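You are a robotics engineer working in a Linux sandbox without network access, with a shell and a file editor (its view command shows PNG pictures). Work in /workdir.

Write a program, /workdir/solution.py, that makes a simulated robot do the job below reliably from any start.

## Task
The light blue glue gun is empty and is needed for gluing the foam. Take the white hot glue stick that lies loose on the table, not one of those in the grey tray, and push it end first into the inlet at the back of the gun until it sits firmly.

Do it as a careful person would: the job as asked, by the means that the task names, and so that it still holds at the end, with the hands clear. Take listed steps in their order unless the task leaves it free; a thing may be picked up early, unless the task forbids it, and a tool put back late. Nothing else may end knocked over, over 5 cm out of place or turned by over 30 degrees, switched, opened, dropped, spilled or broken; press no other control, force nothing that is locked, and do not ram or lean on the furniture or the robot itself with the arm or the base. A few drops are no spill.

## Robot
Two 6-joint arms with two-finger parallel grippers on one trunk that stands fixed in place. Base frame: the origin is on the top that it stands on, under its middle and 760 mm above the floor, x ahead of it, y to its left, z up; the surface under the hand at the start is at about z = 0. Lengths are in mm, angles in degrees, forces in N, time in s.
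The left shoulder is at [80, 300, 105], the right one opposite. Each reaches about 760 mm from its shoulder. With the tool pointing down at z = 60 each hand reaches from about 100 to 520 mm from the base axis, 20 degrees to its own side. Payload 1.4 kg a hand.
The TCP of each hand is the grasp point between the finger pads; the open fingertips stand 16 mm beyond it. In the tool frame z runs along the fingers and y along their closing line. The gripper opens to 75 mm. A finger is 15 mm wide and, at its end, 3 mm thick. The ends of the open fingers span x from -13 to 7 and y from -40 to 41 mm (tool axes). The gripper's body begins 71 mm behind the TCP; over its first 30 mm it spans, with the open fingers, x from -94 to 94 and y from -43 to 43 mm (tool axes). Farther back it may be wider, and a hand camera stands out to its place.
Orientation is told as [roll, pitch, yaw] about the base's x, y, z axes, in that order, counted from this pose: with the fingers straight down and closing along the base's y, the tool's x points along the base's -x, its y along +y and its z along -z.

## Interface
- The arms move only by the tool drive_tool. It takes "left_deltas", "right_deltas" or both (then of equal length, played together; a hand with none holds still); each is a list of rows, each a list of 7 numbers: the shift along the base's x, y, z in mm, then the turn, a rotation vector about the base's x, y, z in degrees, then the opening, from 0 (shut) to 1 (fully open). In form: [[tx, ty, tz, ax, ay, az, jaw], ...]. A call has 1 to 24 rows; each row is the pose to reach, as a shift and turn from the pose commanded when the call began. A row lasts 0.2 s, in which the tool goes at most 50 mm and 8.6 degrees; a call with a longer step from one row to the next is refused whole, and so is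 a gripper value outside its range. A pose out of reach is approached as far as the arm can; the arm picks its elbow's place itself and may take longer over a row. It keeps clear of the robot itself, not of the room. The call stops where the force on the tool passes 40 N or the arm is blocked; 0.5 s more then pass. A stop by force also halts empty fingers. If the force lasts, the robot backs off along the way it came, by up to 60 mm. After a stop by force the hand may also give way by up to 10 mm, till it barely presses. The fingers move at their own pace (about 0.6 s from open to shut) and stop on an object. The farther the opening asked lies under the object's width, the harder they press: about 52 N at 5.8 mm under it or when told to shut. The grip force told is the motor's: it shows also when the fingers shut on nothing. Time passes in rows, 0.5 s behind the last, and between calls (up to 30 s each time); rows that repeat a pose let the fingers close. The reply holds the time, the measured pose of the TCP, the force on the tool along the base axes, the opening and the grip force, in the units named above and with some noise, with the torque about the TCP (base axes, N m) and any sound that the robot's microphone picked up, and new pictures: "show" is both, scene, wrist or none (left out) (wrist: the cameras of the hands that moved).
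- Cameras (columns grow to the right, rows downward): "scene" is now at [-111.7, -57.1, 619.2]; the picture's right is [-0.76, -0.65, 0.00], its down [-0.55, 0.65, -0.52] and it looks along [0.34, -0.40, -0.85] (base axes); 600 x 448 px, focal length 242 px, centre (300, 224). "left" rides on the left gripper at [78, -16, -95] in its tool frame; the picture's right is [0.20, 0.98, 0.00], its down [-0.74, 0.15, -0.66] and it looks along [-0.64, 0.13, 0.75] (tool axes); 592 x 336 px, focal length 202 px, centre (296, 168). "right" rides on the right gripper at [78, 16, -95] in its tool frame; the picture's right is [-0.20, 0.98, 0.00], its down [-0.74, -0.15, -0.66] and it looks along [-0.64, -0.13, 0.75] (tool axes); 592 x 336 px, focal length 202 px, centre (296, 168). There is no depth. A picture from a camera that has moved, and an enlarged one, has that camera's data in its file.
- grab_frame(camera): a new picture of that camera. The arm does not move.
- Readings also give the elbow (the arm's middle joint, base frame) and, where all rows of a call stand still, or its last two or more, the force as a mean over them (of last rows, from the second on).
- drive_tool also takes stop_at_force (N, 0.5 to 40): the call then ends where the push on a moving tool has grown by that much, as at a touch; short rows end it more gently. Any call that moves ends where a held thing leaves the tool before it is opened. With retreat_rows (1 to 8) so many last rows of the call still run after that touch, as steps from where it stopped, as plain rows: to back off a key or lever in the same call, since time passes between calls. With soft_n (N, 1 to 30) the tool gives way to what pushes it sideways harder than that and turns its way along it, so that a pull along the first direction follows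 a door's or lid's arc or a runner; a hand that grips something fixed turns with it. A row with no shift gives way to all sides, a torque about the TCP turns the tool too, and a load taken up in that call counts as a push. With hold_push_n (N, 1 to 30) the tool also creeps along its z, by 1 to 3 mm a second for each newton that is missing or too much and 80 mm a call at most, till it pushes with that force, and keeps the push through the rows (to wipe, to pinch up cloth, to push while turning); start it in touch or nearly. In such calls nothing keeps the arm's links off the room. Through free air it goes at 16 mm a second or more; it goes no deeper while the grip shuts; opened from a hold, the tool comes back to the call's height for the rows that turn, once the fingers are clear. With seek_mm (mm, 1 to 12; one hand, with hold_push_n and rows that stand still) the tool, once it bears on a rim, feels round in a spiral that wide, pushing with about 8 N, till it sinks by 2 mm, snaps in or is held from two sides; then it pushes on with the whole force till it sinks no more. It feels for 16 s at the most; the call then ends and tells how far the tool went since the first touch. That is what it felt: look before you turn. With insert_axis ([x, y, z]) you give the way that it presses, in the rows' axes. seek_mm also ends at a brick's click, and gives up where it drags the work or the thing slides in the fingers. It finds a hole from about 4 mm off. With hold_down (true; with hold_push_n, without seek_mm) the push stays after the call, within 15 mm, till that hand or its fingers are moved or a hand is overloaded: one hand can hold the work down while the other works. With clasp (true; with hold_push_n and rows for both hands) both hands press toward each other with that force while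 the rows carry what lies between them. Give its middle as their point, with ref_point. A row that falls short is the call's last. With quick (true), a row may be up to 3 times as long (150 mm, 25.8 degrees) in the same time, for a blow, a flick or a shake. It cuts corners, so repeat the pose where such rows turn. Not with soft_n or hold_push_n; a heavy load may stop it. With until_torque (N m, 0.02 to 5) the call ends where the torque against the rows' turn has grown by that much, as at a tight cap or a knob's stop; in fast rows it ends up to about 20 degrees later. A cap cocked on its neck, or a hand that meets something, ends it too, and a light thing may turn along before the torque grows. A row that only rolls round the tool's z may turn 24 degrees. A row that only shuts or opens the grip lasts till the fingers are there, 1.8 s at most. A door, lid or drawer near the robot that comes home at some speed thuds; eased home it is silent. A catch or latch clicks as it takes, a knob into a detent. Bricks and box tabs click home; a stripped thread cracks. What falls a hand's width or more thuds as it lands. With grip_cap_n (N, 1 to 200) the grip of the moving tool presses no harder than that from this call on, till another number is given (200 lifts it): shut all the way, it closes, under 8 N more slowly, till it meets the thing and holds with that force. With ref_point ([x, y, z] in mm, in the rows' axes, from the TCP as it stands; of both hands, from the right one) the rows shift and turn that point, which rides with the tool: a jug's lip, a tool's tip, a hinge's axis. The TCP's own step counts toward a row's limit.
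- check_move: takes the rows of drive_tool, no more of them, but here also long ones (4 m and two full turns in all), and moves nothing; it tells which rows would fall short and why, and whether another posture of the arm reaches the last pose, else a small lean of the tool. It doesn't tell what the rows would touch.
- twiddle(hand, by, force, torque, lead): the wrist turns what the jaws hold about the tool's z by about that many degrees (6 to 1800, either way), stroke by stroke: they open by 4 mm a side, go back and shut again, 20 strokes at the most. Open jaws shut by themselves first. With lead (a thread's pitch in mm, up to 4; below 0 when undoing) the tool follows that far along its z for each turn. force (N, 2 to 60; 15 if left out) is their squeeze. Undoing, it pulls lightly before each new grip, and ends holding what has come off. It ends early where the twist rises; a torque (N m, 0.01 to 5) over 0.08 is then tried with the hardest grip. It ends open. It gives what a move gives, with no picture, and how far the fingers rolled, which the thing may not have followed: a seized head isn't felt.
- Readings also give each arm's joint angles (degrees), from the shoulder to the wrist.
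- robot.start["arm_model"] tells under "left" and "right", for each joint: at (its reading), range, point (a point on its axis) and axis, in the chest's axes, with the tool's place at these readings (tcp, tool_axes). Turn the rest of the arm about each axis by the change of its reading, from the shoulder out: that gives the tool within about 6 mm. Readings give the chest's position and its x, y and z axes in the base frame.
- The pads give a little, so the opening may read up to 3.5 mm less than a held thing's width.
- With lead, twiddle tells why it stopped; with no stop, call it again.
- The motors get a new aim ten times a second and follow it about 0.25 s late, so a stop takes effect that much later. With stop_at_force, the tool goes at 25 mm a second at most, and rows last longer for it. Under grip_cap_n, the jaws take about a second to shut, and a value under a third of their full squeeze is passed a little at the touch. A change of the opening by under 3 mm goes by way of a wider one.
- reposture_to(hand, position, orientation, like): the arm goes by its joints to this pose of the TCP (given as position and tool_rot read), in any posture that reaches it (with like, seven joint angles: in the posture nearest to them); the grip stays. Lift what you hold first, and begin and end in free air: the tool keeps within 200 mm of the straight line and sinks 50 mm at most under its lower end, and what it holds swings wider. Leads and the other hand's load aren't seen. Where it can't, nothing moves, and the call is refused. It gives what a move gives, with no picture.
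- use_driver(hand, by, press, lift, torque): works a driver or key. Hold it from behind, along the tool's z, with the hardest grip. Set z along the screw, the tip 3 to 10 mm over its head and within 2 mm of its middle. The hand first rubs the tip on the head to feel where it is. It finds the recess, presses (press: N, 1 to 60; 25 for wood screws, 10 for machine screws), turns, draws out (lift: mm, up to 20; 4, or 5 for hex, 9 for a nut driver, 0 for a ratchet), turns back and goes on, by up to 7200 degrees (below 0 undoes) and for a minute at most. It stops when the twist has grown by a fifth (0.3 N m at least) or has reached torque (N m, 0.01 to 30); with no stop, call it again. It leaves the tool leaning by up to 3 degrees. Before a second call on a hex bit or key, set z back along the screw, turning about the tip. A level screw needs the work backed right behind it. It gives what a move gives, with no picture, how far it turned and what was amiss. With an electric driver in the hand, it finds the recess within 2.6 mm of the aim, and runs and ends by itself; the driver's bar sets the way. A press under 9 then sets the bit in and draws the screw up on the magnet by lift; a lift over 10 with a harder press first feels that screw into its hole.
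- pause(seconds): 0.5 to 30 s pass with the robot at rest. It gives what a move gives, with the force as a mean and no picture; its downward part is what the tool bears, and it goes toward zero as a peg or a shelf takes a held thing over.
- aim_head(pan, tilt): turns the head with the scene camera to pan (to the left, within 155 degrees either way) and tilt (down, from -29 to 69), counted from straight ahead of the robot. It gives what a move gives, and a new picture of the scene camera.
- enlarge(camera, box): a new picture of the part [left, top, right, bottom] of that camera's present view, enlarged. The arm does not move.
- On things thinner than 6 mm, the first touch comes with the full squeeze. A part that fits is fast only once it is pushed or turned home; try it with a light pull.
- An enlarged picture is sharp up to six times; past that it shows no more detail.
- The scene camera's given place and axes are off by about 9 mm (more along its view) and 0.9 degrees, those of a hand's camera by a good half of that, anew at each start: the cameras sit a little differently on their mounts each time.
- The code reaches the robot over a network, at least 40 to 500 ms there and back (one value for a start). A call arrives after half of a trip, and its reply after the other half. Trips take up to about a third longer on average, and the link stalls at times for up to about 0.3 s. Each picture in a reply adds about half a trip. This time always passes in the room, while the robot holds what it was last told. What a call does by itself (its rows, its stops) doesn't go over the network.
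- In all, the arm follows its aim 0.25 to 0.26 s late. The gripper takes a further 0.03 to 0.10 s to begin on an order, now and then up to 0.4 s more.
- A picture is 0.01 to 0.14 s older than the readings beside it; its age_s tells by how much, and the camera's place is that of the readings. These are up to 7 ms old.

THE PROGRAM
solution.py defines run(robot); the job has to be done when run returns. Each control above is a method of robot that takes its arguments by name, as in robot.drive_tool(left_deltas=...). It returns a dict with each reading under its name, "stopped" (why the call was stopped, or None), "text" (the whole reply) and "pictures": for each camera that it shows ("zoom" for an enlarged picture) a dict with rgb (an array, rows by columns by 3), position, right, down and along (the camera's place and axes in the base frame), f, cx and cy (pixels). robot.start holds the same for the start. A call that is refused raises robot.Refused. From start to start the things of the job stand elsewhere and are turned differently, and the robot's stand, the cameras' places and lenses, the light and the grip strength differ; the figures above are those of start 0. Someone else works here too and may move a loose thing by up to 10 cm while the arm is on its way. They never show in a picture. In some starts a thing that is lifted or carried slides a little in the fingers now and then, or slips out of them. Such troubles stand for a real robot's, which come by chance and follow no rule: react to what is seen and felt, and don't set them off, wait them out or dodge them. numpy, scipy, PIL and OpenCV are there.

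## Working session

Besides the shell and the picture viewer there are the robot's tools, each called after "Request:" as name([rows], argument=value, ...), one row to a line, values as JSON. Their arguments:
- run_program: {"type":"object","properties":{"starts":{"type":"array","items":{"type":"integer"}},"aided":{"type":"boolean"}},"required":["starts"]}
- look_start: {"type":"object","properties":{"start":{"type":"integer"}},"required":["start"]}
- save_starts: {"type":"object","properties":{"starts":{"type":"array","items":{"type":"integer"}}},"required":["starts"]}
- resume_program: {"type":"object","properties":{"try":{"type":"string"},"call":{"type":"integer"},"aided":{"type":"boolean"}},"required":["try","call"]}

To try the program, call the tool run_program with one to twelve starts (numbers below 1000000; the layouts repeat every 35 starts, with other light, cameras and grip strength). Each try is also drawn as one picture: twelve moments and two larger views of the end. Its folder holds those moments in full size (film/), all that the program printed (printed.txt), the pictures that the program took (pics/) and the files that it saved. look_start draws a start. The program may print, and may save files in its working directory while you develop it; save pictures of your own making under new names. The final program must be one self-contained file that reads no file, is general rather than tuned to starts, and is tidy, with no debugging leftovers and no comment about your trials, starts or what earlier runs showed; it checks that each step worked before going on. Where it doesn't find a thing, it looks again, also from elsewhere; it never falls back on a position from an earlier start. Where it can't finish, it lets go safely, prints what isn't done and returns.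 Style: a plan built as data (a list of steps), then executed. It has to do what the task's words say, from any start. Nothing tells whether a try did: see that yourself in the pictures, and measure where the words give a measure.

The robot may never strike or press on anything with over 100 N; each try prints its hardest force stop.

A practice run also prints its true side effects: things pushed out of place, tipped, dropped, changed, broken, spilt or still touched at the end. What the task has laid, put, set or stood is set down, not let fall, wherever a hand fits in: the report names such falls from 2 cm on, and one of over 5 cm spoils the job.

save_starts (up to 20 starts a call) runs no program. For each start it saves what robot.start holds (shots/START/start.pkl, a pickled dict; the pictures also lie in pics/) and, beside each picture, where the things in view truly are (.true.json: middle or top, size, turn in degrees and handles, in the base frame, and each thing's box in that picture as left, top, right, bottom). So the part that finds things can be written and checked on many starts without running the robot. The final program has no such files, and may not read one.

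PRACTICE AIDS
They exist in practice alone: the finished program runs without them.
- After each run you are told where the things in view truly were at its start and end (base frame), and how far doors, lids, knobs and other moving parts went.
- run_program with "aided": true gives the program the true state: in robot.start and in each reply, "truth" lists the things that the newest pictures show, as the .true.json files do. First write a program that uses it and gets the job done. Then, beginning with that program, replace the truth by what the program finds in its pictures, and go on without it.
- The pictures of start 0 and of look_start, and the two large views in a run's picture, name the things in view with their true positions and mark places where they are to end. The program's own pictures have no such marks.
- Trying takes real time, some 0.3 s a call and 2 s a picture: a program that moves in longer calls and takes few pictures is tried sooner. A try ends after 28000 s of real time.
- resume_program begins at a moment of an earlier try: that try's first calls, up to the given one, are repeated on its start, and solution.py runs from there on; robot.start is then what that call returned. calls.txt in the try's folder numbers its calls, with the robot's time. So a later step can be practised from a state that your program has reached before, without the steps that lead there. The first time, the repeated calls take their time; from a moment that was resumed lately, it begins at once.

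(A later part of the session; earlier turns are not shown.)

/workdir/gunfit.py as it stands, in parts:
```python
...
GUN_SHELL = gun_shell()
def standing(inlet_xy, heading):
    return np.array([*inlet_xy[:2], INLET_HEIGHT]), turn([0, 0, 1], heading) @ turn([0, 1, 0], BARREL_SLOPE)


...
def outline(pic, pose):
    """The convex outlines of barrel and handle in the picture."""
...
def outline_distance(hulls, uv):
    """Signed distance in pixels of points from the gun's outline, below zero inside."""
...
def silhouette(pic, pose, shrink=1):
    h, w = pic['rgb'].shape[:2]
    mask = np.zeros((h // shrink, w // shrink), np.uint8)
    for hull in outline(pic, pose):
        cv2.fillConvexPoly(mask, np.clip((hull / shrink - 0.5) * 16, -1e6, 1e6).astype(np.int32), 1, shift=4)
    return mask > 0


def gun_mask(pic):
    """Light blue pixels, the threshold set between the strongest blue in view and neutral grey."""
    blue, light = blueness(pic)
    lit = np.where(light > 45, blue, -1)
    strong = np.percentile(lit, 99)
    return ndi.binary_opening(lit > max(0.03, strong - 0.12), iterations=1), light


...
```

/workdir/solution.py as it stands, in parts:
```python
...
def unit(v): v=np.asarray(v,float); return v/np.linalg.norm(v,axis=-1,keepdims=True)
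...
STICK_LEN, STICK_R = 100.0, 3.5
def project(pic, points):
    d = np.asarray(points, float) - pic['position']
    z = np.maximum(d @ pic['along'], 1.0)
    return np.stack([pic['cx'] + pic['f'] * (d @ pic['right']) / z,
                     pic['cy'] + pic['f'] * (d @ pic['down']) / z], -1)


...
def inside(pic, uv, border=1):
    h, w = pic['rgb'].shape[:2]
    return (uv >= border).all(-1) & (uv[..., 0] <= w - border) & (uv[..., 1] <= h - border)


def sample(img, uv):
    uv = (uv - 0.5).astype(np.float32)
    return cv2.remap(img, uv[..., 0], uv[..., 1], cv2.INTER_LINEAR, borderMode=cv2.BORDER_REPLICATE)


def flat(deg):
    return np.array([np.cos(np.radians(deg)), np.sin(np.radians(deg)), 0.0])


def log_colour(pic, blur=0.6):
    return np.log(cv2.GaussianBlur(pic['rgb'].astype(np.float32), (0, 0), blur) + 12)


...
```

View /workdir/my/m.png

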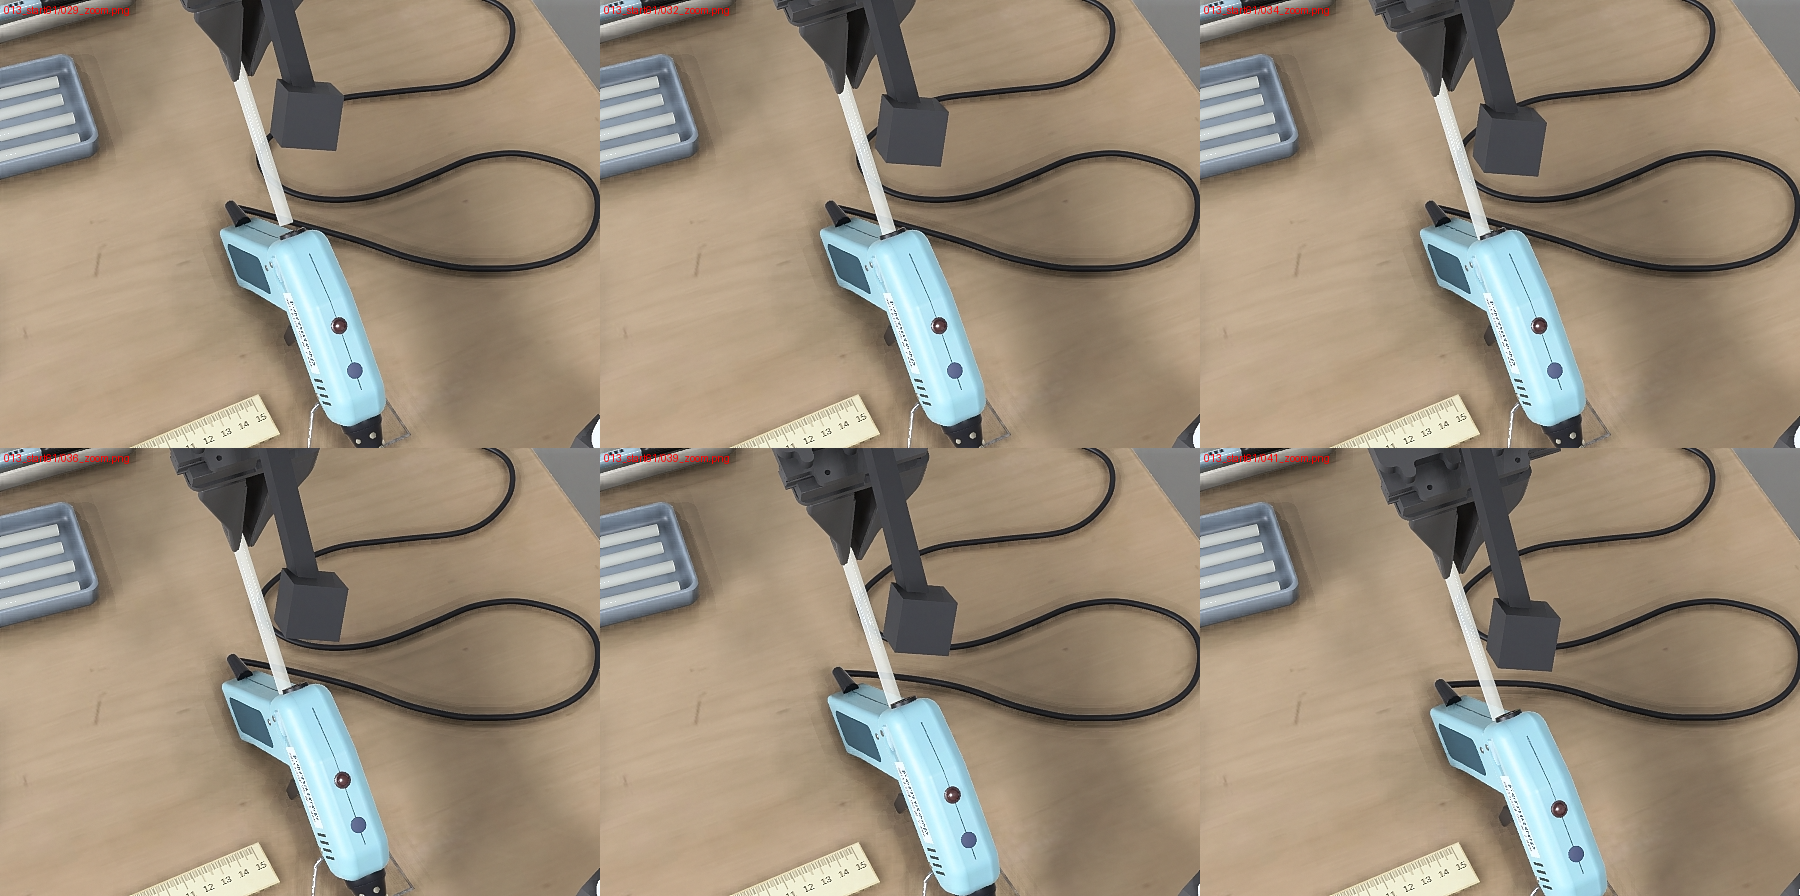

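```bash
cd /workdir
cat gm.py | head -60; python3 -c "
import pickle
v=pickle.load(open('my/views0.pkl','rb')); print(type(v),len(v), v[0].keys() if isinstance(v[0],dict) else v[0])
b=pickle.load(open('my/ba0.pkl','rb')); print(type(b),len(b))
"; cat runs/013_start61/pics/029_zoom.json; cat mont.py
```

```text
import pickle,numpy as np,cv2
from scipy.optimize import least_squares
from scipy import ndimage as ndi
from kin import *
pics,cams,c,G=pickle.load(open('my/ba0.pkl','rb'))
U=np.array([np.cos(np.radians(36)),0,-np.sin(np.radians(36))]); V=np.array([np.sin(np.radians(36)),0,np.cos(np.radians(36))]); W=np.array([0,1.,0]); ring=np.array([-15.1,0,94])
def section(u,top,bot,hw,r,shear=0):
    a=np.radians(np.linspace(0,90,5)); out=[]
    for v,sv in((top-r,1),(bot+r,-1)):
        for s in(1,-1): out+=[(u,v+sv*r*np.sin(t),s*(hw-r+r*np.cos(t))) for t in a]
    return out
def build(x):
    b=sum([section(*s) for s in x[:30].reshape(6,5)],[])
    h=x[30:]; r=h[9]; hp=[]
    for (u,v) in h[:8].reshape(4,2):
        for d in [(1,0,0),(-1,0,0),(0,1,0),(0,-1,0),(.7,.7,0),(.7,-.7,0),(-.7,.7,0),(-.7,-.7,0)]:
            for s in(1,-1): hp+=[(u+r*d[0],v+r*d[1],s*(h[8]-r)),(u+r*d[0]*.7,v+r*d[1]*.7,s*(h[8]-.3*r)),(u,v,s*h[8])]
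    M=np.stack([U,V,W]); return [ring+np.array(b)@M,ring+np.array(hp)@M]
x0=np.array([2.5,11,-11,9,5, 7,16,-15,13,7, 45,21,-17,13.5,8, 75,20,-18,13.5,8, 95,13,-14,11,7, 104,9,-9,8,6, 5,-14,30,-14,8,-95,-18,-90,12,2],float)
pts=[]
for p in pics:
    a=cv2.GaussianBlur(p['rgb'].astype(np.float32),(0,0),0.7); cy=(a[...,1]-a[...,0])/(a[...,1]+a[...,0]+10)
    m=cy>0.04; m=ndi.binary_opening(m,iterations=2); l,n=ndi.label(m); sc=[(np.clip(cy[l==i+1]-.09,0,1)).sum() for i in range(n)]
    m=ndi.binary_fill_holes(l==1+np.argmax(sc)); cs=max(cv2.findContours(m.astype(np.uint8),cv2.RETR_EXTERNAL,cv2.CHAIN_APPROX_NONE)[0],key=len)[:,0]
    lum=ndi.minimum_filter(a.max(2),7); H,Wd=m.shape
    ok=(cs[:,0]>2)&(cs[:,1]>2)&(cs[:,0]<Wd-3)&(cs[:,1]<H-3)&(lum[cs[:,1],cs[:,0]]>55)
    pts.append(cs[ok][::3]+.5)
def sd(P,q):
    h=P[cv2.convexHull(P.astype(np.float32),returnPoints=False)[:,0]]; e=np.roll(h,-1,0)-h; n=unit(np.stack([e[:,1],-e[:,0]],1))
    return (q@n.T-(h*n).sum(1)).max(1)
def hulls(x,i):
    t,R=cams[i]; d=x[40+6*i:46+6*i]; R=R@Rot.from_rotvec(d[:3],degrees=True).as_matrix(); p=pics[i]
    out=[]
    for P in build(x[:40]):
        v=(c+P@G.T-(c+[0,0,70]))@R+((c+[0,0,70])-t)@cams[i][1]+d[3:]; out.append(p['f']*v[:,:2]/v[:,2:]+[p['cx'],p['cy']])
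    return out
def res(x):
    r=[np.min([sd(h,pts[i]) for h in hulls(x,i)],0)+.5 for i in range(len(pics))]
    return np.r_[np.concatenate(r),(x[:40]-x0)*.15,x[40:]*np.tile([2,2,2,5,5,1],len(pics))]
x=np.r_[x0,np.zeros(6*len(pics))]
for fs in(5,1): s=least_squares(res,x,loss='cauchy',f_scale=fs,diff_step=None,x_scale=1,max_nfev=25); x=s.x
print(np.median(np.abs(s.fun))); print(x[:30].reshape(6,5).round(1),x[30:40].round(1)); print(x[40:].reshape(-1,6).round(1))
B=np.vstack(build(x[:40])); print(B.min(0),B.max(0))
ims=[]
for i,p in enumerate(pics):
    im=p['rgb'].copy()
    for h in hulls(x,i): cv2.polylines(im,[(cv2.convexHull(h.astype(np.float32))*16-8).astype(np.int32)],True,(255,0,0),1,cv2.LINE_AA,4)
    ims.append(im[:336,:592])
cv2.imwrite('my/m.png',np.vstack([np.hstack(ims[i:i+3]) for i in(0,3,6)])[...,::-1])
<class 'list'> 8 ({'stopped': None, 'text': "time: 14.7\nleft_position: [398.5, 297.7, 131.5]\nleft_tool_rot: [-0.3, -0.3, 0.3]\nleft_wrist_force: [0.8, -0.2, 0.5]\nleft_mean force: [0.24, -0.31, -0.05]\nleft_moment: [-0.01, -0.01, 0.01]\nleft_finger_gap: 75.0\nleft_finger_force: 0.0\nleft_joint angles: [0.2, 24.8, 0.0, 72.8, 82.1, 89.7, 0.5]\nleft_elbow: [192.1, 299.8, 344.0]\nright_position: [284.5, -268.9, 148.1]\nright_tool_rot: [1.4, -47.2, 71.9]\nright_wrist_force: [1.8, -0.4, 0.1]\nright_mean force: [1.26, -0.82, 0.52]\nright_moment: [-0.01, -0.01, 0.02]\nright_finger_gap: 75.3\nright_finger_force: 0.0\nright_joint angles: [-16.1, -14.1, 0.0, 116.4, 77.7, 42.8, -88.6]\nright_elbow: [18.8, -285.3, 359.5]\nright joints allow a turn about the tool's z of: [220.0, -20.0]\nchest position: [-0.0, -0.2, 105.0]\nchest axes: [[1.0, 0.0, 0.0], [0.0, 1.0, 0.0], [0.0, 0.0, 1.0]]\nhead pan, tilt: [-25.0, 55.1]", 'time': 14.7, 'left_position': [398.5, 297.7, 131.5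], 'left_tool_rot': [-0.3, -0.3, 0.3], 'left_wrist_force': [0.8, -0.2, 0.5], 'left_mean force': [0.24, -0.31, -0.05], 'left_moment': [-0.01, -0.01, 0.01], 'left_finger_gap': 75.0, 'left_finger_force': 0.0, 'left_joint angles': [0.2, 24.8, 0.0, 72.8, 82.1, 89.7, 0.5], 'left_elbow': [192.1, 299.8, 344.0], 'right_position': [284.5, -268.9, 148.1], 'right_tool_rot': [1.4, -47.2, 71.9], 'right_wrist_force': [1.8, -0.4, 0.1], 'right_mean force': [1.26, -0.82, 0.52], 'right_moment': [-0.01, -0.01, 0.02], 'right_finger_gap': 75.3, 'right_finger_force': 0.0, 'right_joint angles': [-16.1, -14.1, 0.0, 116.4, 77.7, 42.8, -88.6], 'right_elbow': [18.8, -285.3, 359.5], "right joints allow a turn about the tool's z of": [220.0, -20.0], 'chest position': [-0.0, -0.2, 105.0], 'chest axes': [[1.0, 0.0, 0.0], [0.0, 1.0, 0.0], [0.0, 0.0, 1.0]], 'head pan, tilt': [-25.0, 55.1], 'truth': [{'name': 'hot glue stick', 'centre': [106.0, -120.0, 4.0], 'size': [7.0, 7.0, 100.0], 'yaw': -71.0, 'tilt': 90, 'foot_top_z': [0.0, 7.0]}, {'name': 'glue gun inlet', 'top': [288.0, -177.0, 69.0], 'size': [8.0, 8.0], 'yaw': -84.0}, {'name': 'glue gun', 'centre': [282.0, -194.0, 53.0], 'size': [181.0, 27.0, 107.0], 'yaw': 68.0, 'tilt': 0, 'foot_top_z': [0.0, 107.0]}, {'name': 'bamboo board', 'centre': [361.0, 284.0, 8.0], 'size': [380.0, 280.0, 16.0], 'yaw': -97.0, 'tilt': 0, 'foot_top_z': [0.0, 16.0]}, {'name': 'glue gun trigger', 'centre': [284.0, -187.0, 29.0], 'moves': 'turns', 'axis': [-0.93, 0.37, 0.0], 'pivot': [289.0, -176.0, 49.0], 'now': -0.0, 'shut_open': [0.0, 24.0]}, {'name': 'card fence', 'centre': [300.0, 300.0, 16.0], 'size': [136.0, 60.0, 1.0], 'yaw': -126.0, 'tilt': 0, 'foot_top_z': [16.0, 17.0]}, {'name': 'felt pen', 'centre': [301.0, 237.0, 21.0], 'size': [9.0, 9.0, 143.0], 'yaw': -37.0, 'tilt':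 91, 'foot_top_z': [16.0, 26.0]}, {'name': 'glue gun cord', 'centre': [346.0, -352.0, 6.0], 'corners': [[533.0, -370.0, 56.0], [377.0, -231.0, 2.0], [211.0, -354.0, 2.0], [251.0, -438.0, 2.0]], 'top_z': 56.0}, {'name': 'wire stand', 'centre': [305.0, -135.0, 9.0], 'moves': 'turns', 'axis': [-0.93, 0.37, 0.0], 'pivot': [299.0, -151.0, 32.0], 'now': -0.0, 'shut_open': [0.0, 125.0]}, {'name': 'long foam slab', 'centre': [565.0, 270.0, 11.0], 'size': [200.0, 88.0, 22.0], 'yaw': -96.0, 'tilt': 0, 'foot_top_z': [0.0, 22.0]}, {'name': 'foam crumb', 'centre': [545.0, 398.0, 3.0], 'size': [15.0, 10.0, 6.0], 'yaw': -25.0, 'tilt': 0, 'foot_top_z': [0.0, 6.0]}, {'name': 'pen cap', 'centre': [254.0, 174.0, 22.0], 'size': [11.0, 11.0, 42.0], 'yaw': -37.0, 'tilt': 90, 'foot_top_z': [16.0, 27.0]}, {'name': 'foam crumb', 'centre': [508.0, 152.0, 3.0], 'size': [13.0, 10.0, 6.0], 'yaw': -75.0, 'tilt': 0, 'foot_top_z': [0.0, 6.0]}, {'name': 'ruler', 'centre': [212.0, -90.0, 1.0], 'size': [160.0, 26.0, 2.0], 'yaw': -87.0, 'tilt': 0, 'foot_top_z': [0.0, 3.0]}, {'name': 'craft chick', 'centre': [581.0, 436.0, 38.0], 'size': [49.0, 53.0, 75.0], 'yaw': -104.0, 'tilt': 0, 'foot_top_z': [0.0, 75.0]}, {'name': 'small foam block', 'centre': [538.0, 85.0, 11.0], 'size': [90.0, 66.0, 22.0], 'yaw': -81.0, 'tilt': 0, 'foot_top_z': [0.0, 22.0]}], 'pictures': {'scene': {'position': array([-88.1, -33.5, 624. ]), 'right': array([-0.4229, -0.9062,  0.    ]), 'down': array([-0.7432,  0.3469, -0.5721]), 'along': array([ 0.5184, -0.242 , -0.8202]), 'f': 242.5, 'cx': 300.0, 'cy': 224.0, 'age_s': 0.036, 'rgb': array([[[202, 198, 209],
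        [203, 198, 209],
        [203, 199, 210],
        ...,
        [160, 157, 166],
        [162, 160, 168],
        [162, 160, 168]],

       [[200, 197, 207],
        [204, 200, 210],
        [202, 198, 209],
        ...,
        [161, 158, 167],
        [161, 159, 168],
        [161, 159, 167]],

       [[202, 199, 208],
        [203, 199, 209],
        [202, 199, 209],
        ...,
        [162, 159, 168],
        [162, 160, 168],
        [163, 161, 169]],

       ...,

       [[181, 160, 141],
        [184, 161, 144],
        [184, 161, 144],
        ...,
        [147, 143, 147],
        [147, 143, 148],
        [146, 142, 147]],

       [[182, 160, 142],
        [184, 161, 144],
        [183, 160, 144],
        ...,
        [148, 144, 148],
        [147, 144, 148],
        [147, 144, 148]],

       [[182, 159, 142],
        [184, 161, 144],
        [183, 160, 143],
        ...,
        [147, 144, 148],
        [146, 143, 146],
        [144, 143, 146]]], shape=(448, 600, 3), dtype=uint8)}, 'right': {'position': array([ 232.9, -381.3,  158.5]), 'right': array([-0.893 ,  0.4187,  0.1652]), 'down': array([ 0.1679, -0.0307,  0.9854]), 'along': array([ 0.4175,  0.9076, -0.0429]), 'f': 201.5, 'cx': 296.0, 'cy': 168.0, 'age_s': 0.047, 'rgb': array([[[106,  90,  80],
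        [107,  92,  81],
        [107,  92,  81],
        ...,
        [ 72,  68,  69],
        [ 71,  68,  68],
        [ 72,  69,  69]],

       [[107,  92,  82],
        [108,  93,  82],
        [110,  95,  83],
        ...,
        [ 72,  68,  69],
        [ 72,  68,  69],
        [ 72,  69,  70]],

       [[106,  91,  81],
        [110,  94,  83],
        [110,  95,  83],
        ...,
        [ 73,  69,  69],
        [ 72,  68,  69],
        [ 72,  68,  69]],

       ...,

       [[176, 174, 184],
        [175, 174, 184],
        [175, 173, 184],
        ...,
        [ 87,  86,  90],
        [ 88,  87,  90],
        [ 86,  86,  89]],

       [[177, 175, 186],
        [176, 174, 185],
        [176, 173, 184],
        ...,
        [ 88,  87,  90],
        [ 86,  86,  89],
        [ 87,  87,  90]],

       [[177, 175, 185],
        [177, 175, 185],
        [177, 175, 185],
        ...,
        [ 86,  85,  89],
        [ 86,  85,  89],
        [ 86,  85,  89]]], shape=(336, 592, 3), dtype=uint8)}}}, {'stopped': None, 'text': '2.17 times; it has an f, cx and cy of its own', '2.17 times; it has an f, cx and cy of its own': '', 'truth': [{'name': 'hot glue stick', 'centre': [106.0, -120.0, 4.0], 'size': [7.0, 7.0, 100.0], 'yaw': -71.0, 'tilt': 90, 'foot_top_z': [0.0, 7.0]}, {'name': 'glue gun inlet', 'top': [288.0, -177.0, 69.0], 'size': [8.0, 8.0], 'yaw': -84.0}, {'name': 'glue gun', 'centre': [282.0, -194.0, 53.0], 'size': [181.0, 27.0, 107.0], 'yaw': 68.0, 'tilt': 0, 'foot_top_z': [0.0, 107.0]}, {'name': 'bamboo board', 'centre': [361.0, 284.0, 8.0], 'size': [380.0, 280.0, 16.0], 'yaw': -97.0, 'tilt': 0, 'foot_top_z': [0.0, 16.0]}, {'name': 'glue gun trigger', 'centre': [284.0, -187.0, 29.0], 'moves': 'turns', 'axis': [-0.93, 0.37, 0.0], 'pivot': [289.0, -176.0, 49.0],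 'now': -0.0, 'shut_open': [0.0, 24.0]}, {'name': 'card fence', 'centre': [300.0, 300.0, 16.0], 'size': [136.0, 60.0, 1.0], 'yaw': -126.0, 'tilt': 0, 'foot_top_z': [16.0, 17.0]}, {'name': 'felt pen', 'centre': [301.0, 237.0, 21.0], 'size': [9.0, 9.0, 143.0], 'yaw': -37.0, 'tilt': 91, 'foot_top_z': [16.0, 26.0]}, {'name': 'glue gun cord', 'centre': [346.0, -352.0, 6.0], 'corners': [[533.0, -370.0, 56.0], [377.0, -231.0, 2.0], [211.0, -354.0, 2.0], [251.0, -438.0, 2.0]], 'top_z': 56.0}, {'name': 'wire stand', 'centre': [305.0, -135.0, 9.0], 'moves': 'turns', 'axis': [-0.93, 0.37, 0.0], 'pivot': [299.0, -151.0, 32.0], 'now': -0.0, 'shut_open': [0.0, 125.0]}, {'name': 'long foam slab', 'centre': [565.0, 270.0, 11.0], 'size': [200.0, 88.0, 22.0], 'yaw': -96.0, 'tilt': 0, 'foot_top_z': [0.0, 22.0]}, {'name': 'foam crumb', 'centre': [545.0, 398.0, 3.0], 'size': [15.0, 10.0, 6.0], 'yaw': -25.0, 'tilt': 0, 'foot_top_z': [0.0, 6.0]}, {'name': 'pen cap', 'centre': [254.0, 174.0, 22.0], 'size': [11.0, 11.0, 42.0], 'yaw': -37.0, 'tilt': 90, 'foot_top_z': [16.0, 27.0]}, {'name': 'foam crumb', 'centre': [508.0, 152.0, 3.0], 'size': [13.0, 10.0, 6.0], 'yaw': -75.0, 'tilt': 0, 'foot_top_z': [0.0, 6.0]}, {'name': 'ruler', 'centre': [212.0, -90.0, 1.0], 'size': [160.0, 26.0, 2.0], 'yaw': -87.0, 'tilt': 0, 'foot_top_z': [0.0, 3.0]}, {'name': 'craft chick', 'centre': [581.0, 436.0, 38.0], 'size': [49.0, 53.0, 75.0], 'yaw': -104.0, 'tilt': 0, 'foot_top_z': [0.0, 75.0]}, {'name': 'hot glue stick', 'centre': [430.0, -85.0, 7.0], 'size': [7.0, 7.0, 100.0], 'yaw': -5.0, 'tilt': 90, 'foot_top_z': [3.0, 12.0]}], 'pictures': {'zoom': {'position': array([ 232.9, -381.3,  158.5]), 'right': array([-0.893 ,  0.4186,  0.1652]), 'down': array([ 0.1679, -0.0307,  0.9854]), 'along': array([ 0.4175,  0.9076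, -0.0429]), 'f': 437.0, 'cx': 258.1, 'cy': 364.3, 'age_s': 0.029, 'rgb': array([[[ 96,  82,  73],
        [ 93,  79,  70],
        [ 96,  82,  72],
        ...,
        [226, 220, 229],
        [228, 221, 231],
        [231, 224, 233]],

       [[ 95,  81,  72],
        [ 95,  82,  71],
        [ 95,  82,  71],
        ...,
        [231, 223, 233],
        [229, 222, 232],
        [231, 225, 235]],

       [[ 94,  80,  70],
        [ 95,  81,  70],
        [ 96,  83,  71],
        ...,
        [230, 223, 234],
        [229, 222, 232],
        [234, 228, 238]],

       ...,

       [[155, 152, 160],
        [156, 153, 161],
        [156, 154, 161],
        ...,
        [127, 124, 132],
        [127, 124, 132],
        [128, 125, 134]],

       [[159, 155, 163],
        [157, 155, 162],
        [156, 154, 161],
        ...,
        [127, 125, 133],
        [128, 125, 133],
        [127, 125, 133]],

       [[156, 152, 159],
        [155, 152, 159],
        [157, 155, 162],
        ...,
        [126, 125, 132],
        [126, 124, 132],
        [125, 122, 130]]], shape=(336, 592, 3), dtype=uint8)}}}, {'stopped': None, 'text': '3.73 times; it has an f, cx and cy of its own', '3.73 times; it has an f, cx and cy of its own': '', 'truth': [{'name': 'hot glue stick', 'centre': [106.0, -120.0, 4.0], 'size': [7.0, 7.0, 100.0], 'yaw': -71.0, 'tilt': 90, 'foot_top_z': [0.0, 7.0]}, {'name': 'glue gun inlet', 'top': [288.0, -177.0, 69.0], 'size': [8.0, 8.0], 'yaw': -84.0}, {'name': 'glue gun', 'centre': [282.0, -194.0, 53.0], 'size': [181.0, 27.0, 107.0], 'yaw': 68.0, 'tilt': 0, 'foot_top_z': [0.0, 107.0]}, {'name': 'bamboo board', 'centre': [361.0, 284.0, 8.0], 'size': [380.0, 280.0, 16.0], 'yaw': -97.0, 'tilt': 0, 'foot_top_z': [0.0, 16.0]}, {'name': 'glue gun trigger', 'centre': [284.0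, -187.0, 29.0], 'moves': 'turns', 'axis': [-0.93, 0.37, 0.0], 'pivot': [289.0, -176.0, 49.0], 'now': -0.0, 'shut_open': [0.0, 24.0]}, {'name': 'card fence', 'centre': [300.0, 300.0, 16.0], 'size': [136.0, 60.0, 1.0], 'yaw': -126.0, 'tilt': 0, 'foot_top_z': [16.0, 17.0]}, {'name': 'felt pen', 'centre': [301.0, 237.0, 21.0], 'size': [9.0, 9.0, 143.0], 'yaw': -37.0, 'tilt': 91, 'foot_top_z': [16.0, 26.0]}, {'name': 'glue gun cord', 'centre': [346.0, -352.0, 6.0], 'corners': [[533.0, -370.0, 56.0], [377.0, -231.0, 2.0], [211.0, -354.0, 2.0], [251.0, -438.0, 2.0]], 'top_z': 56.0}, {'name': 'wire stand', 'centre': [305.0, -135.0, 9.0], 'moves': 'turns', 'axis': [-0.93, 0.37, 0.0], 'pivot': [299.0, -151.0, 32.0], 'now': -0.0, 'shut_open': [0.0, 125.0]}, {'name': 'long foam slab', 'centre': [565.0, 270.0, 11.0], 'size': [200.0, 88.0, 22.0], 'yaw': -96.0, 'tilt': 0, 'foot_top_z': [0.0, 22.0]}, {'name': 'foam crumb', 'centre': [545.0, 398.0, 3.0], 'size': [15.0, 10.0, 6.0], 'yaw': -25.0, 'tilt': 0, 'foot_top_z': [0.0, 6.0]}, {'name': 'pen cap', 'centre': [254.0, 174.0, 22.0], 'size': [11.0, 11.0, 42.0], 'yaw': -37.0, 'tilt': 90, 'foot_top_z': [16.0, 27.0]}, {'name': 'foam crumb', 'centre': [508.0, 152.0, 3.0], 'size': [13.0, 10.0, 6.0], 'yaw': -75.0, 'tilt': 0, 'foot_top_z': [0.0, 6.0]}, {'name': 'ruler', 'centre': [212.0, -90.0, 1.0], 'size': [160.0, 26.0, 2.0], 'yaw': -87.0, 'tilt': 0, 'foot_top_z': [0.0, 3.0]}, {'name': 'craft chick', 'centre': [581.0, 436.0, 38.0], 'size': [49.0, 53.0, 75.0], 'yaw': -104.0, 'tilt': 0, 'foot_top_z': [0.0, 75.0]}, {'name': 'small foam block', 'centre': [538.0, 85.0, 11.0], 'size': [90.0, 66.0, 22.0], 'yaw': -81.0, 'tilt': 0, 'foot_top_z': [0.0, 22.0]}], 'pictures': {'zoom': {'position': array([-88.1, -33.6, 624. ]), 'right': array([-0.4229, -0.9062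,  0.    ]), 'down': array([-0.7432,  0.3469, -0.5721]), 'along': array([ 0.5184, -0.242 , -0.8202]), 'f': 905.3, 'cx': 135.7, 'cy': 406.9, 'age_s': 0.052, 'rgb': array([[[158, 156, 161],
        [159, 156, 162],
        [159, 156, 162],
        ...,
        [180, 181, 193],
        [181, 180, 193],
        [179, 176, 190]],

       [[159, 155, 161],
        [159, 155, 161],
        [159, 156, 161],
        ...,
        [182, 181, 193],
        [181, 180, 192],
        [182, 179, 192]],

       [[159, 156, 161],
        [158, 154, 160],
        [160, 156, 161],
        ...,
        [183, 182, 194],
        [182, 181, 194],
        [182, 180, 193]],

       ...,

       [[138, 117, 102],
        [139, 118, 101],
        [139, 117, 100],
        ...,
        [ 68,  66,  70],
        [ 67,  65,  69],
        [ 68,  65,  69]],

       [[135, 114,  97],
        [137, 116,  99],
        [137, 115,  97],
        ...,
        [ 67,  67,  70],
        [ 67,  65,  69],
        [ 67,  65,  68]],

       [[137, 116,  98],
        [137, 116,  98],
        [136, 114,  97],
        ...,
        [ 66,  65,  68],
        [ 67,  66,  69],
        [ 66,  65,  68]]], shape=(448, 600, 3), dtype=uint8)}}})
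<class 'tuple'> 4
{"position": [-86.9, -31.0, 624.1], "right": [-0.3906, -0.9206, 0.0], "down": [-0.7543, 0.32, -0.5733], "along": [0.5277, -0.2239, -0.8194], "f": 1332.0, "cx": 260.4, "cy": 249.5, "age_s": 0.038}import sys
from PIL import Image,ImageDraw
out=sys.argv[1]; cols=int(sys.argv[2]); fs=sys.argv[3:]
ims=[Image.open(f).convert('RGB') for f in fs]
w=max(i.width for i in ims); rows=[ims[i:i+cols] for i in range(0,len(ims),cols)]
hs=[max(i.height for i in r) for r in rows]
M=Image.new('RGB',(w*cols,sum(hs))); y=0;k=0
for r,h in zip(rows,hs):
    for j,i in enumerate(r):
        ImageDraw.Draw(i).text((4,4),'/'.join(fs[k].split('/')[-3:]).replace('pics/',''),fill='red'); k+=1
        M.paste(i,(j*w,y))
    y+=h
M.save(out)
```

```bash
cd /workdir && cat > fine.py <<'E'
from gunfit import *
#--
def rim_points(pic, pose, every=2.0):
    """Points along the gun's visible outline: in the gun's frame, in the picture, and the outward normals."""
    hulls, found = outline(pic, pose), []
    for k, part in enumerate(GUN_SHELL):
        uv = project(pic, pose[0] + part @ pose[1].T)
        ring = cv2.convexHull(uv.astype(np.float32), returnPoints=False)[:, 0]
        ring = np.append(ring, ring[0])
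        run = np.append(0, np.cumsum(np.linalg.norm(np.diff(uv[ring], axis=0), axis=1)))
        at = np.arange(0, run[-1], every * scale_at(pic, pose[0]))
        i = np.searchsorted(run, at, 'right') - 1
        share = ((at - run[i]) / (run[i + 1] - run[i]))[:, None]
        points = part[ring[i]] * (1 - share) + part[ring[i + 1]] * share
        along = unit(uv[ring[i + 1]] - uv[ring[i]])
        here = project(pic, pose[0] + points @ pose[1].T)
        keep = inside(pic, here, 4) & (outline_distance([hulls[1 - k]], here) > 1.5 * scale_at(pic, pose[0]))
        found.append(np.hstack([points, here, along[:, ::-1] * [1, -1]])[keep])
    found = np.vstack(found)
    return found[:, :3], found[:, 3:5], found[:, 5:]


def scale_at(pic, point):
    """Pixels to the millimetre at a point."""
    return pic['f'] / max((point - pic['position']) @ pic['along'], 30.0)


def peak(values):
    """Place of each row's maximum, to a fraction of a sample, and its height."""
    i = np.clip(values.argmax(1), 1, values.shape[1] - 2)
    a, b, c = (values[np.arange(len(i)), i + k] for k in (-1, 0, 1))
    return i + np.clip(0.5 * (a - c) / np.minimum(a - 2 * b + c, -1e-9), -1, 1), b


def moved(pose, x, about=(45, 0, -15)):
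    axes = Rot.from_rotvec(x[3:], degrees=True).as_matrix() @ pose[1]
    return pose[0] + (pose[1] - axes) @ about + x[:3], axes


def shift_onto_gun(pic, pose, reach):
    """The pose shifted across the view to where its silhouette covers the most blue."""
    shrink = max(1, int(scale_at(pic, pose[0]) * 1.5))
    mask = gun_mask(pic)[0]
    h, w = np.array(mask.shape) // shrink
    blue = cv2.resize(mask[:h * shrink, :w * shrink].astype(np.float32), (w, h), interpolation=cv2.INTER_AREA) - 0.2
    pad = int(reach * scale_at(pic, pose[0]) / shrink) + 1
    match = cv2.matchTemplate(cv2.copyMakeBorder(blue, pad, pad, pad, pad, cv2.BORDER_CONSTANT),
                              silhouette(pic, pose, shrink).astype(np.float32), cv2.TM_CCORR)
    shift = (np.array(cv2.minMaxLoc(match)[3]) - pad) * shrink / scale_at(pic, pose[0] + pose[1] @ [45, 0, -15])
    return pose[0] + shift[0] * pic['right'] + shift[1] * pic['down'], pose[1]


def refine_gun(pic, pose, reach=40):
    """The gun's pose as this camera sees it, fitted to the edge of the blue: (share of the outline found, pose)."""
    start = shift_onto_gun(pic, pose, reach) if reach else pose
    mask = gun_mask(pic)[0].astype(np.float32)
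    rgb = cv2.GaussianBlur(pic['rgb'].astype(np.float32), (0, 0), 0.8)
    tint, x, share = rgb[..., 1] - rgb[..., 0], np.zeros(6), 0.0
    for span in (10, 7, 4, 2.5, 1.5, 1.5):
        points, uv, normal = rim_points(pic, moved(start, x))
        if len(points) < 20:
            return 0.0, pose
        px = scale_at(pic, start[0])
        gap = int(max(4, 2.0 * px))
        steps = np.arange(-int(2 * span * px) - gap - 2, int(2 * span * px) + gap + 3) / 2
        across = uv[:, None] + steps[None, :, None] * normal[:, None]
        blue, fall = sample(mask, across), -np.gradient(sample(tint, across), axis=1)
        gain = np.clip(fall, 0, None)[:, gap:-gap] * blue[:, :-2 * gap] * (1 - blue[:, 2 * gap:])
        where, height = peak(gain * np.exp(-0.5 * (steps[gap:-gap] / (span * px)) ** 2))
        ok = height > 0.4
        if ok.sum() < 15:
            return 0.0, pose
        edge = uv + (steps[gap] + where / 2)[:, None] * normal

        def misfit(x):
            origin, axes = moved(start, x)
            off = ((project(pic, origin + points[ok] @ axes.T) - edge[ok]) * normal[ok]).sum(1) / px
            return np.append(off / (0.15 * span), x / [10, 10, 10, 2.5, 2.5, 2.5] * 0.7)

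        for _ in range(6):
            r = misfit(x)
            weight = np.append(1 / np.sqrt(1 + r[:-6] ** 2), [3.0] * 6)
            slope = np.stack([misfit(x + 0.01 * d) - r for d in np.eye(6)], 1) / 0.01
            x = x - np.linalg.lstsq(slope * weight[:, None], r * weight, rcond=None)[0]
        share = (np.abs(misfit(x)[:-6]) * 0.15 * span < max(0.5, 0.8 / px)).sum() / len(points)
    return float(share), moved(start, x)


def stick_sides(pic, a, b, reach, lean):
    """The two long edges of the stick near the line from a to b: (score, middles at a and b, widths at a and b)."""
    length = np.linalg.norm(b - a)
    way = (b - a) / length
    side = unit(np.cross(way, a - pic['position']))
    cell = max(0.1, 0.5 / scale_at(pic, (a + b) / 2))
    s = np.arange(-length / 2, length / 2, 1.0)
    extra = STICK_R + 3 + length / 2 * np.tan(np.radians(lean))
    t = np.arange(-reach - extra, reach + extra, cell)
    uv = project(pic, (a + b) / 2 + s[:, None, None] * way + t[None, :, None] * side)
    strip = ndi.uniform_filter1d(sample(log_colour(pic, 0.7), uv), 3, axis=0)
    seen = inside(pic, uv, 2)
    blur = max(0.3, 1.2 / scale_at(pic, (a + b) / 2))
    slope = ndi.gaussian_filter1d(strip, blur / cell, axis=1, order=1) * blur / cell * 2.5
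    rise = slope[..., 2] + (slope[..., 2] - slope[..., 0])
    edges = [np.tanh((np.maximum(k * rise, 0) + 0.4 * np.maximum(-k * rise, 0)) / 0.15) * seen for k in (1, -1)]
    pale = np.clip((strip.min(2) - np.log(60)) / 0.4, 0, 1)
    rows, best = np.arange(len(s))[:, None], (0.0,)
    half = np.arange(int(0.88 * STICK_R / cell), int(1.14 * STICK_R / cell) + 1)
    middles = np.nonzero(np.abs(t) <= reach)[0]
    for tilt in np.tan(np.radians(np.arange(-lean, lean + 0.01, 0.5))):
        cols = np.clip(np.arange(len(t)) + np.round(s * tilt / cell).astype(int)[:, None], 0, len(t) - 1)
        low, high, light = (e[rows, cols].mean(0) for e in (*edges, pale))
        score = np.sqrt(low[middles[:, None] - half] * high[middles[:, None] + half]) * light[middles, None]
        i, j = np.unravel_index(score.argmax(), score.shape)
        if score[i, j] > best[0]:
            best = (float(score[i, j]), t[middles[i]], half[j] * cell, tilt)
    if not best[0]:
        return 0.0, np.array([a, b]), np.full(2, 2 * STICK_R)
    lines, near = [], np.arange(-int(max(0.9, 2 * blur) / cell), int(max(0.9, 2 * blur) / cell) + 1)
    for k in (-1, 1):
        line = np.array([best[3], best[1] + k * best[2]])
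        for _ in range(2):
            cols = np.clip(np.round((np.polyval(line, s) - t[0]) / cell).astype(int)[:, None] + near, 0, len(t) - 1)
            where, height = peak(np.abs(rise[rows, cols]) * seen[rows, cols])
            at = t[cols[:, 0]] + where * cell
            for _ in range(5):
                weight = np.tanh(height / 0.15) / np.sqrt(1 + ((at - np.polyval(line, s)) / 0.2) ** 2)
                line = np.polyfit(s, at, 1, w=weight + 1e-3)
        lines.append(np.polyval(line, [-length / 2, length / 2]))
    return best[0], np.array([a, b]) + np.mean(lines, 0)[:, None] * side, lines[1] - lines[0]
E
cat > cat.sh <<'E'
cat "$@" | grep -v -E '^from (kin|vis|gunfit|stickfit|plan|fine) import' > solution.py
E
cat > dv.py <<'E'
from fine import *
import json,pickle,time,glob
from PIL import Image
def load(f):
    j=json.load(open(f[:-4]+'.json')); p={k:(np.array(v) if isinstance(v,list) else v) for k,v in j.items()}; p['rgb']=np.array(Image.open(f).convert('RGB')); return p
def pt(u): return tuple(int(x) for x in np.clip((np.array(u)-.5)*16,-1e6,1e6))
def draw_gun(im,pic,pose,col=(255,0,0)):
    for h in outline(pic,pose): cv2.polylines(im,[np.clip((h-.5)*16,-1e6,1e6).astype(np.int32)],True,col,1,cv2.LINE_AA,4)
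    a=np.radians(np.arange(0,360,15))
    for r in (4,7): cv2.polylines(im,[np.clip((project(pic,pose[0]+np.stack([0*a,r*np.cos(a),r*np.sin(a)],1)@pose[1].T)-.5)*16,-1e6,1e6).astype(np.int32)],True,(255,255,0),1,cv2.LINE_AA,4)
def draw_line(im,pic,a,b,col=(0,255,0),r=0):
    side=unit(np.cross(b-a,a-pic['position']))
    for k in((-1,1) if np.any(r) else (0,)):
        rr=np.broadcast_to(r,2)
        cv2.line(im,pt(project(pic,a+k*rr[0]*side)),pt(project(pic,b+k*rr[1]*side)),col,1,cv2.LINE_AA,4)
def sheet(ims,cols,name='my/m.png',k=1):
    h=max(i.shape[0] for i in ims); w=max(i.shape[1] for i in ims); n=-(-len(ims)//cols)
    M=np.zeros((h*n,w*cols,3),np.uint8)
    for j,i in enumerate(ims): M[j//cols*h:j//cols*h+i.shape[0],j%cols*w:j%cols*w+i.shape[1]]=i
    if k!=1: M=cv2.resize(M,None,fx=k,fy=k,interpolation=cv2.INTER_AREA)
    cv2.imwrite(name,M[...,::-1])
def label(im,s): cv2.putText(im,s,(4,16),0,.5,(255,0,0),1,cv2.LINE_AA)
E
cat > t.py <<'E'
from dv import *
pics,cams,c,G=pickle.load(open('my/ba0.pkl','rb'))
ims=[]
g0=standing(np.array([282,-194])-15.1*flat(68)[:2],68)
for p in pics[:6]:
    t=time.time(); s,g=refine_gun(p,g0); im=p['rgb'].copy(); draw_gun(im,p,g); ims.append(im)
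    print(round(s,2),(g[0]-g0[0]).round(1),Rot.from_matrix(g[1]@g0[1].T).as_rotvec(degrees=True).round(1),round(time.time()-t,2))
g0=standing([260,-199.3],-177)
for n,back in(('025',21),('027',14),('029',4)):
    p=load(f'runs/013_start61/pics/{n}_zoom.png'); s,g=refine_gun(p,g0); im=p['rgb'].copy(); draw_gun(im,p,g); ims.append(im)
    t=time.time(); a,b=g[0]-(back+5)*g[1][:,0],g[0]-(back+70)*g[1][:,0]
    sc,m,w=stick_sides(p,a,b,12,8); draw_line(im,p,*m,r=w/2)
    print(round(s,2),(g[0]-g0[0]).round(1),Rot.from_matrix(g[1]@g0[1].T).as_rotvec(degrees=True).round(1),round(sc,2),((m-g[0])@g[1]).round(1).tolist(),w.round(2),round(time.time()-t,2))
sheet(ims,3)
E
python3 t.py
```

```text
0.9 [-5.4  2.1  3.1] [ 0.4  2.5 -0.3] 0.14
1.0 [-0.5 -5.4 -0.1] [ 0.7  0.7 -0.3] 0.11
0.98 [-0.3 -2.8  1.3] [ 0.5  0.7 -0.9] 0.11
0.92 [-0.1 -1.   4.3] [-0.2  0.1 -0.4] 0.11
0.95 [ 2.1 -3.2  0. ] [ 0.2  2.3 -0.8] 0.11
0.99 [ 3.3 -2.6  6. ] [-0.4  0.  -0.2] 0.12
0.89 [-2.9  5.5  1.4] [ 0.5 -0.1 -0.9] 1.0 [[-26.0, -3.8, -1.1], [-91.0, -1.5, -0.4]] [7.14 7.06] 0.03
0.9 [-3.   5.5  1.5] [ 0.5 -0.1 -0.9] 1.0 [[-19.0, -1.1, -0.3], [-84.0, 1.2, 0.3]] [7.18 7.1 ] 0.04
0.89 [-2.9  5.5  1.2] [ 0.5 -0.2 -0.8] 1.0 [[-9.0, -1.1, -0.3], [-74.0, 1.1, 0.3]] [7.27 7.1 ] 0.03
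```

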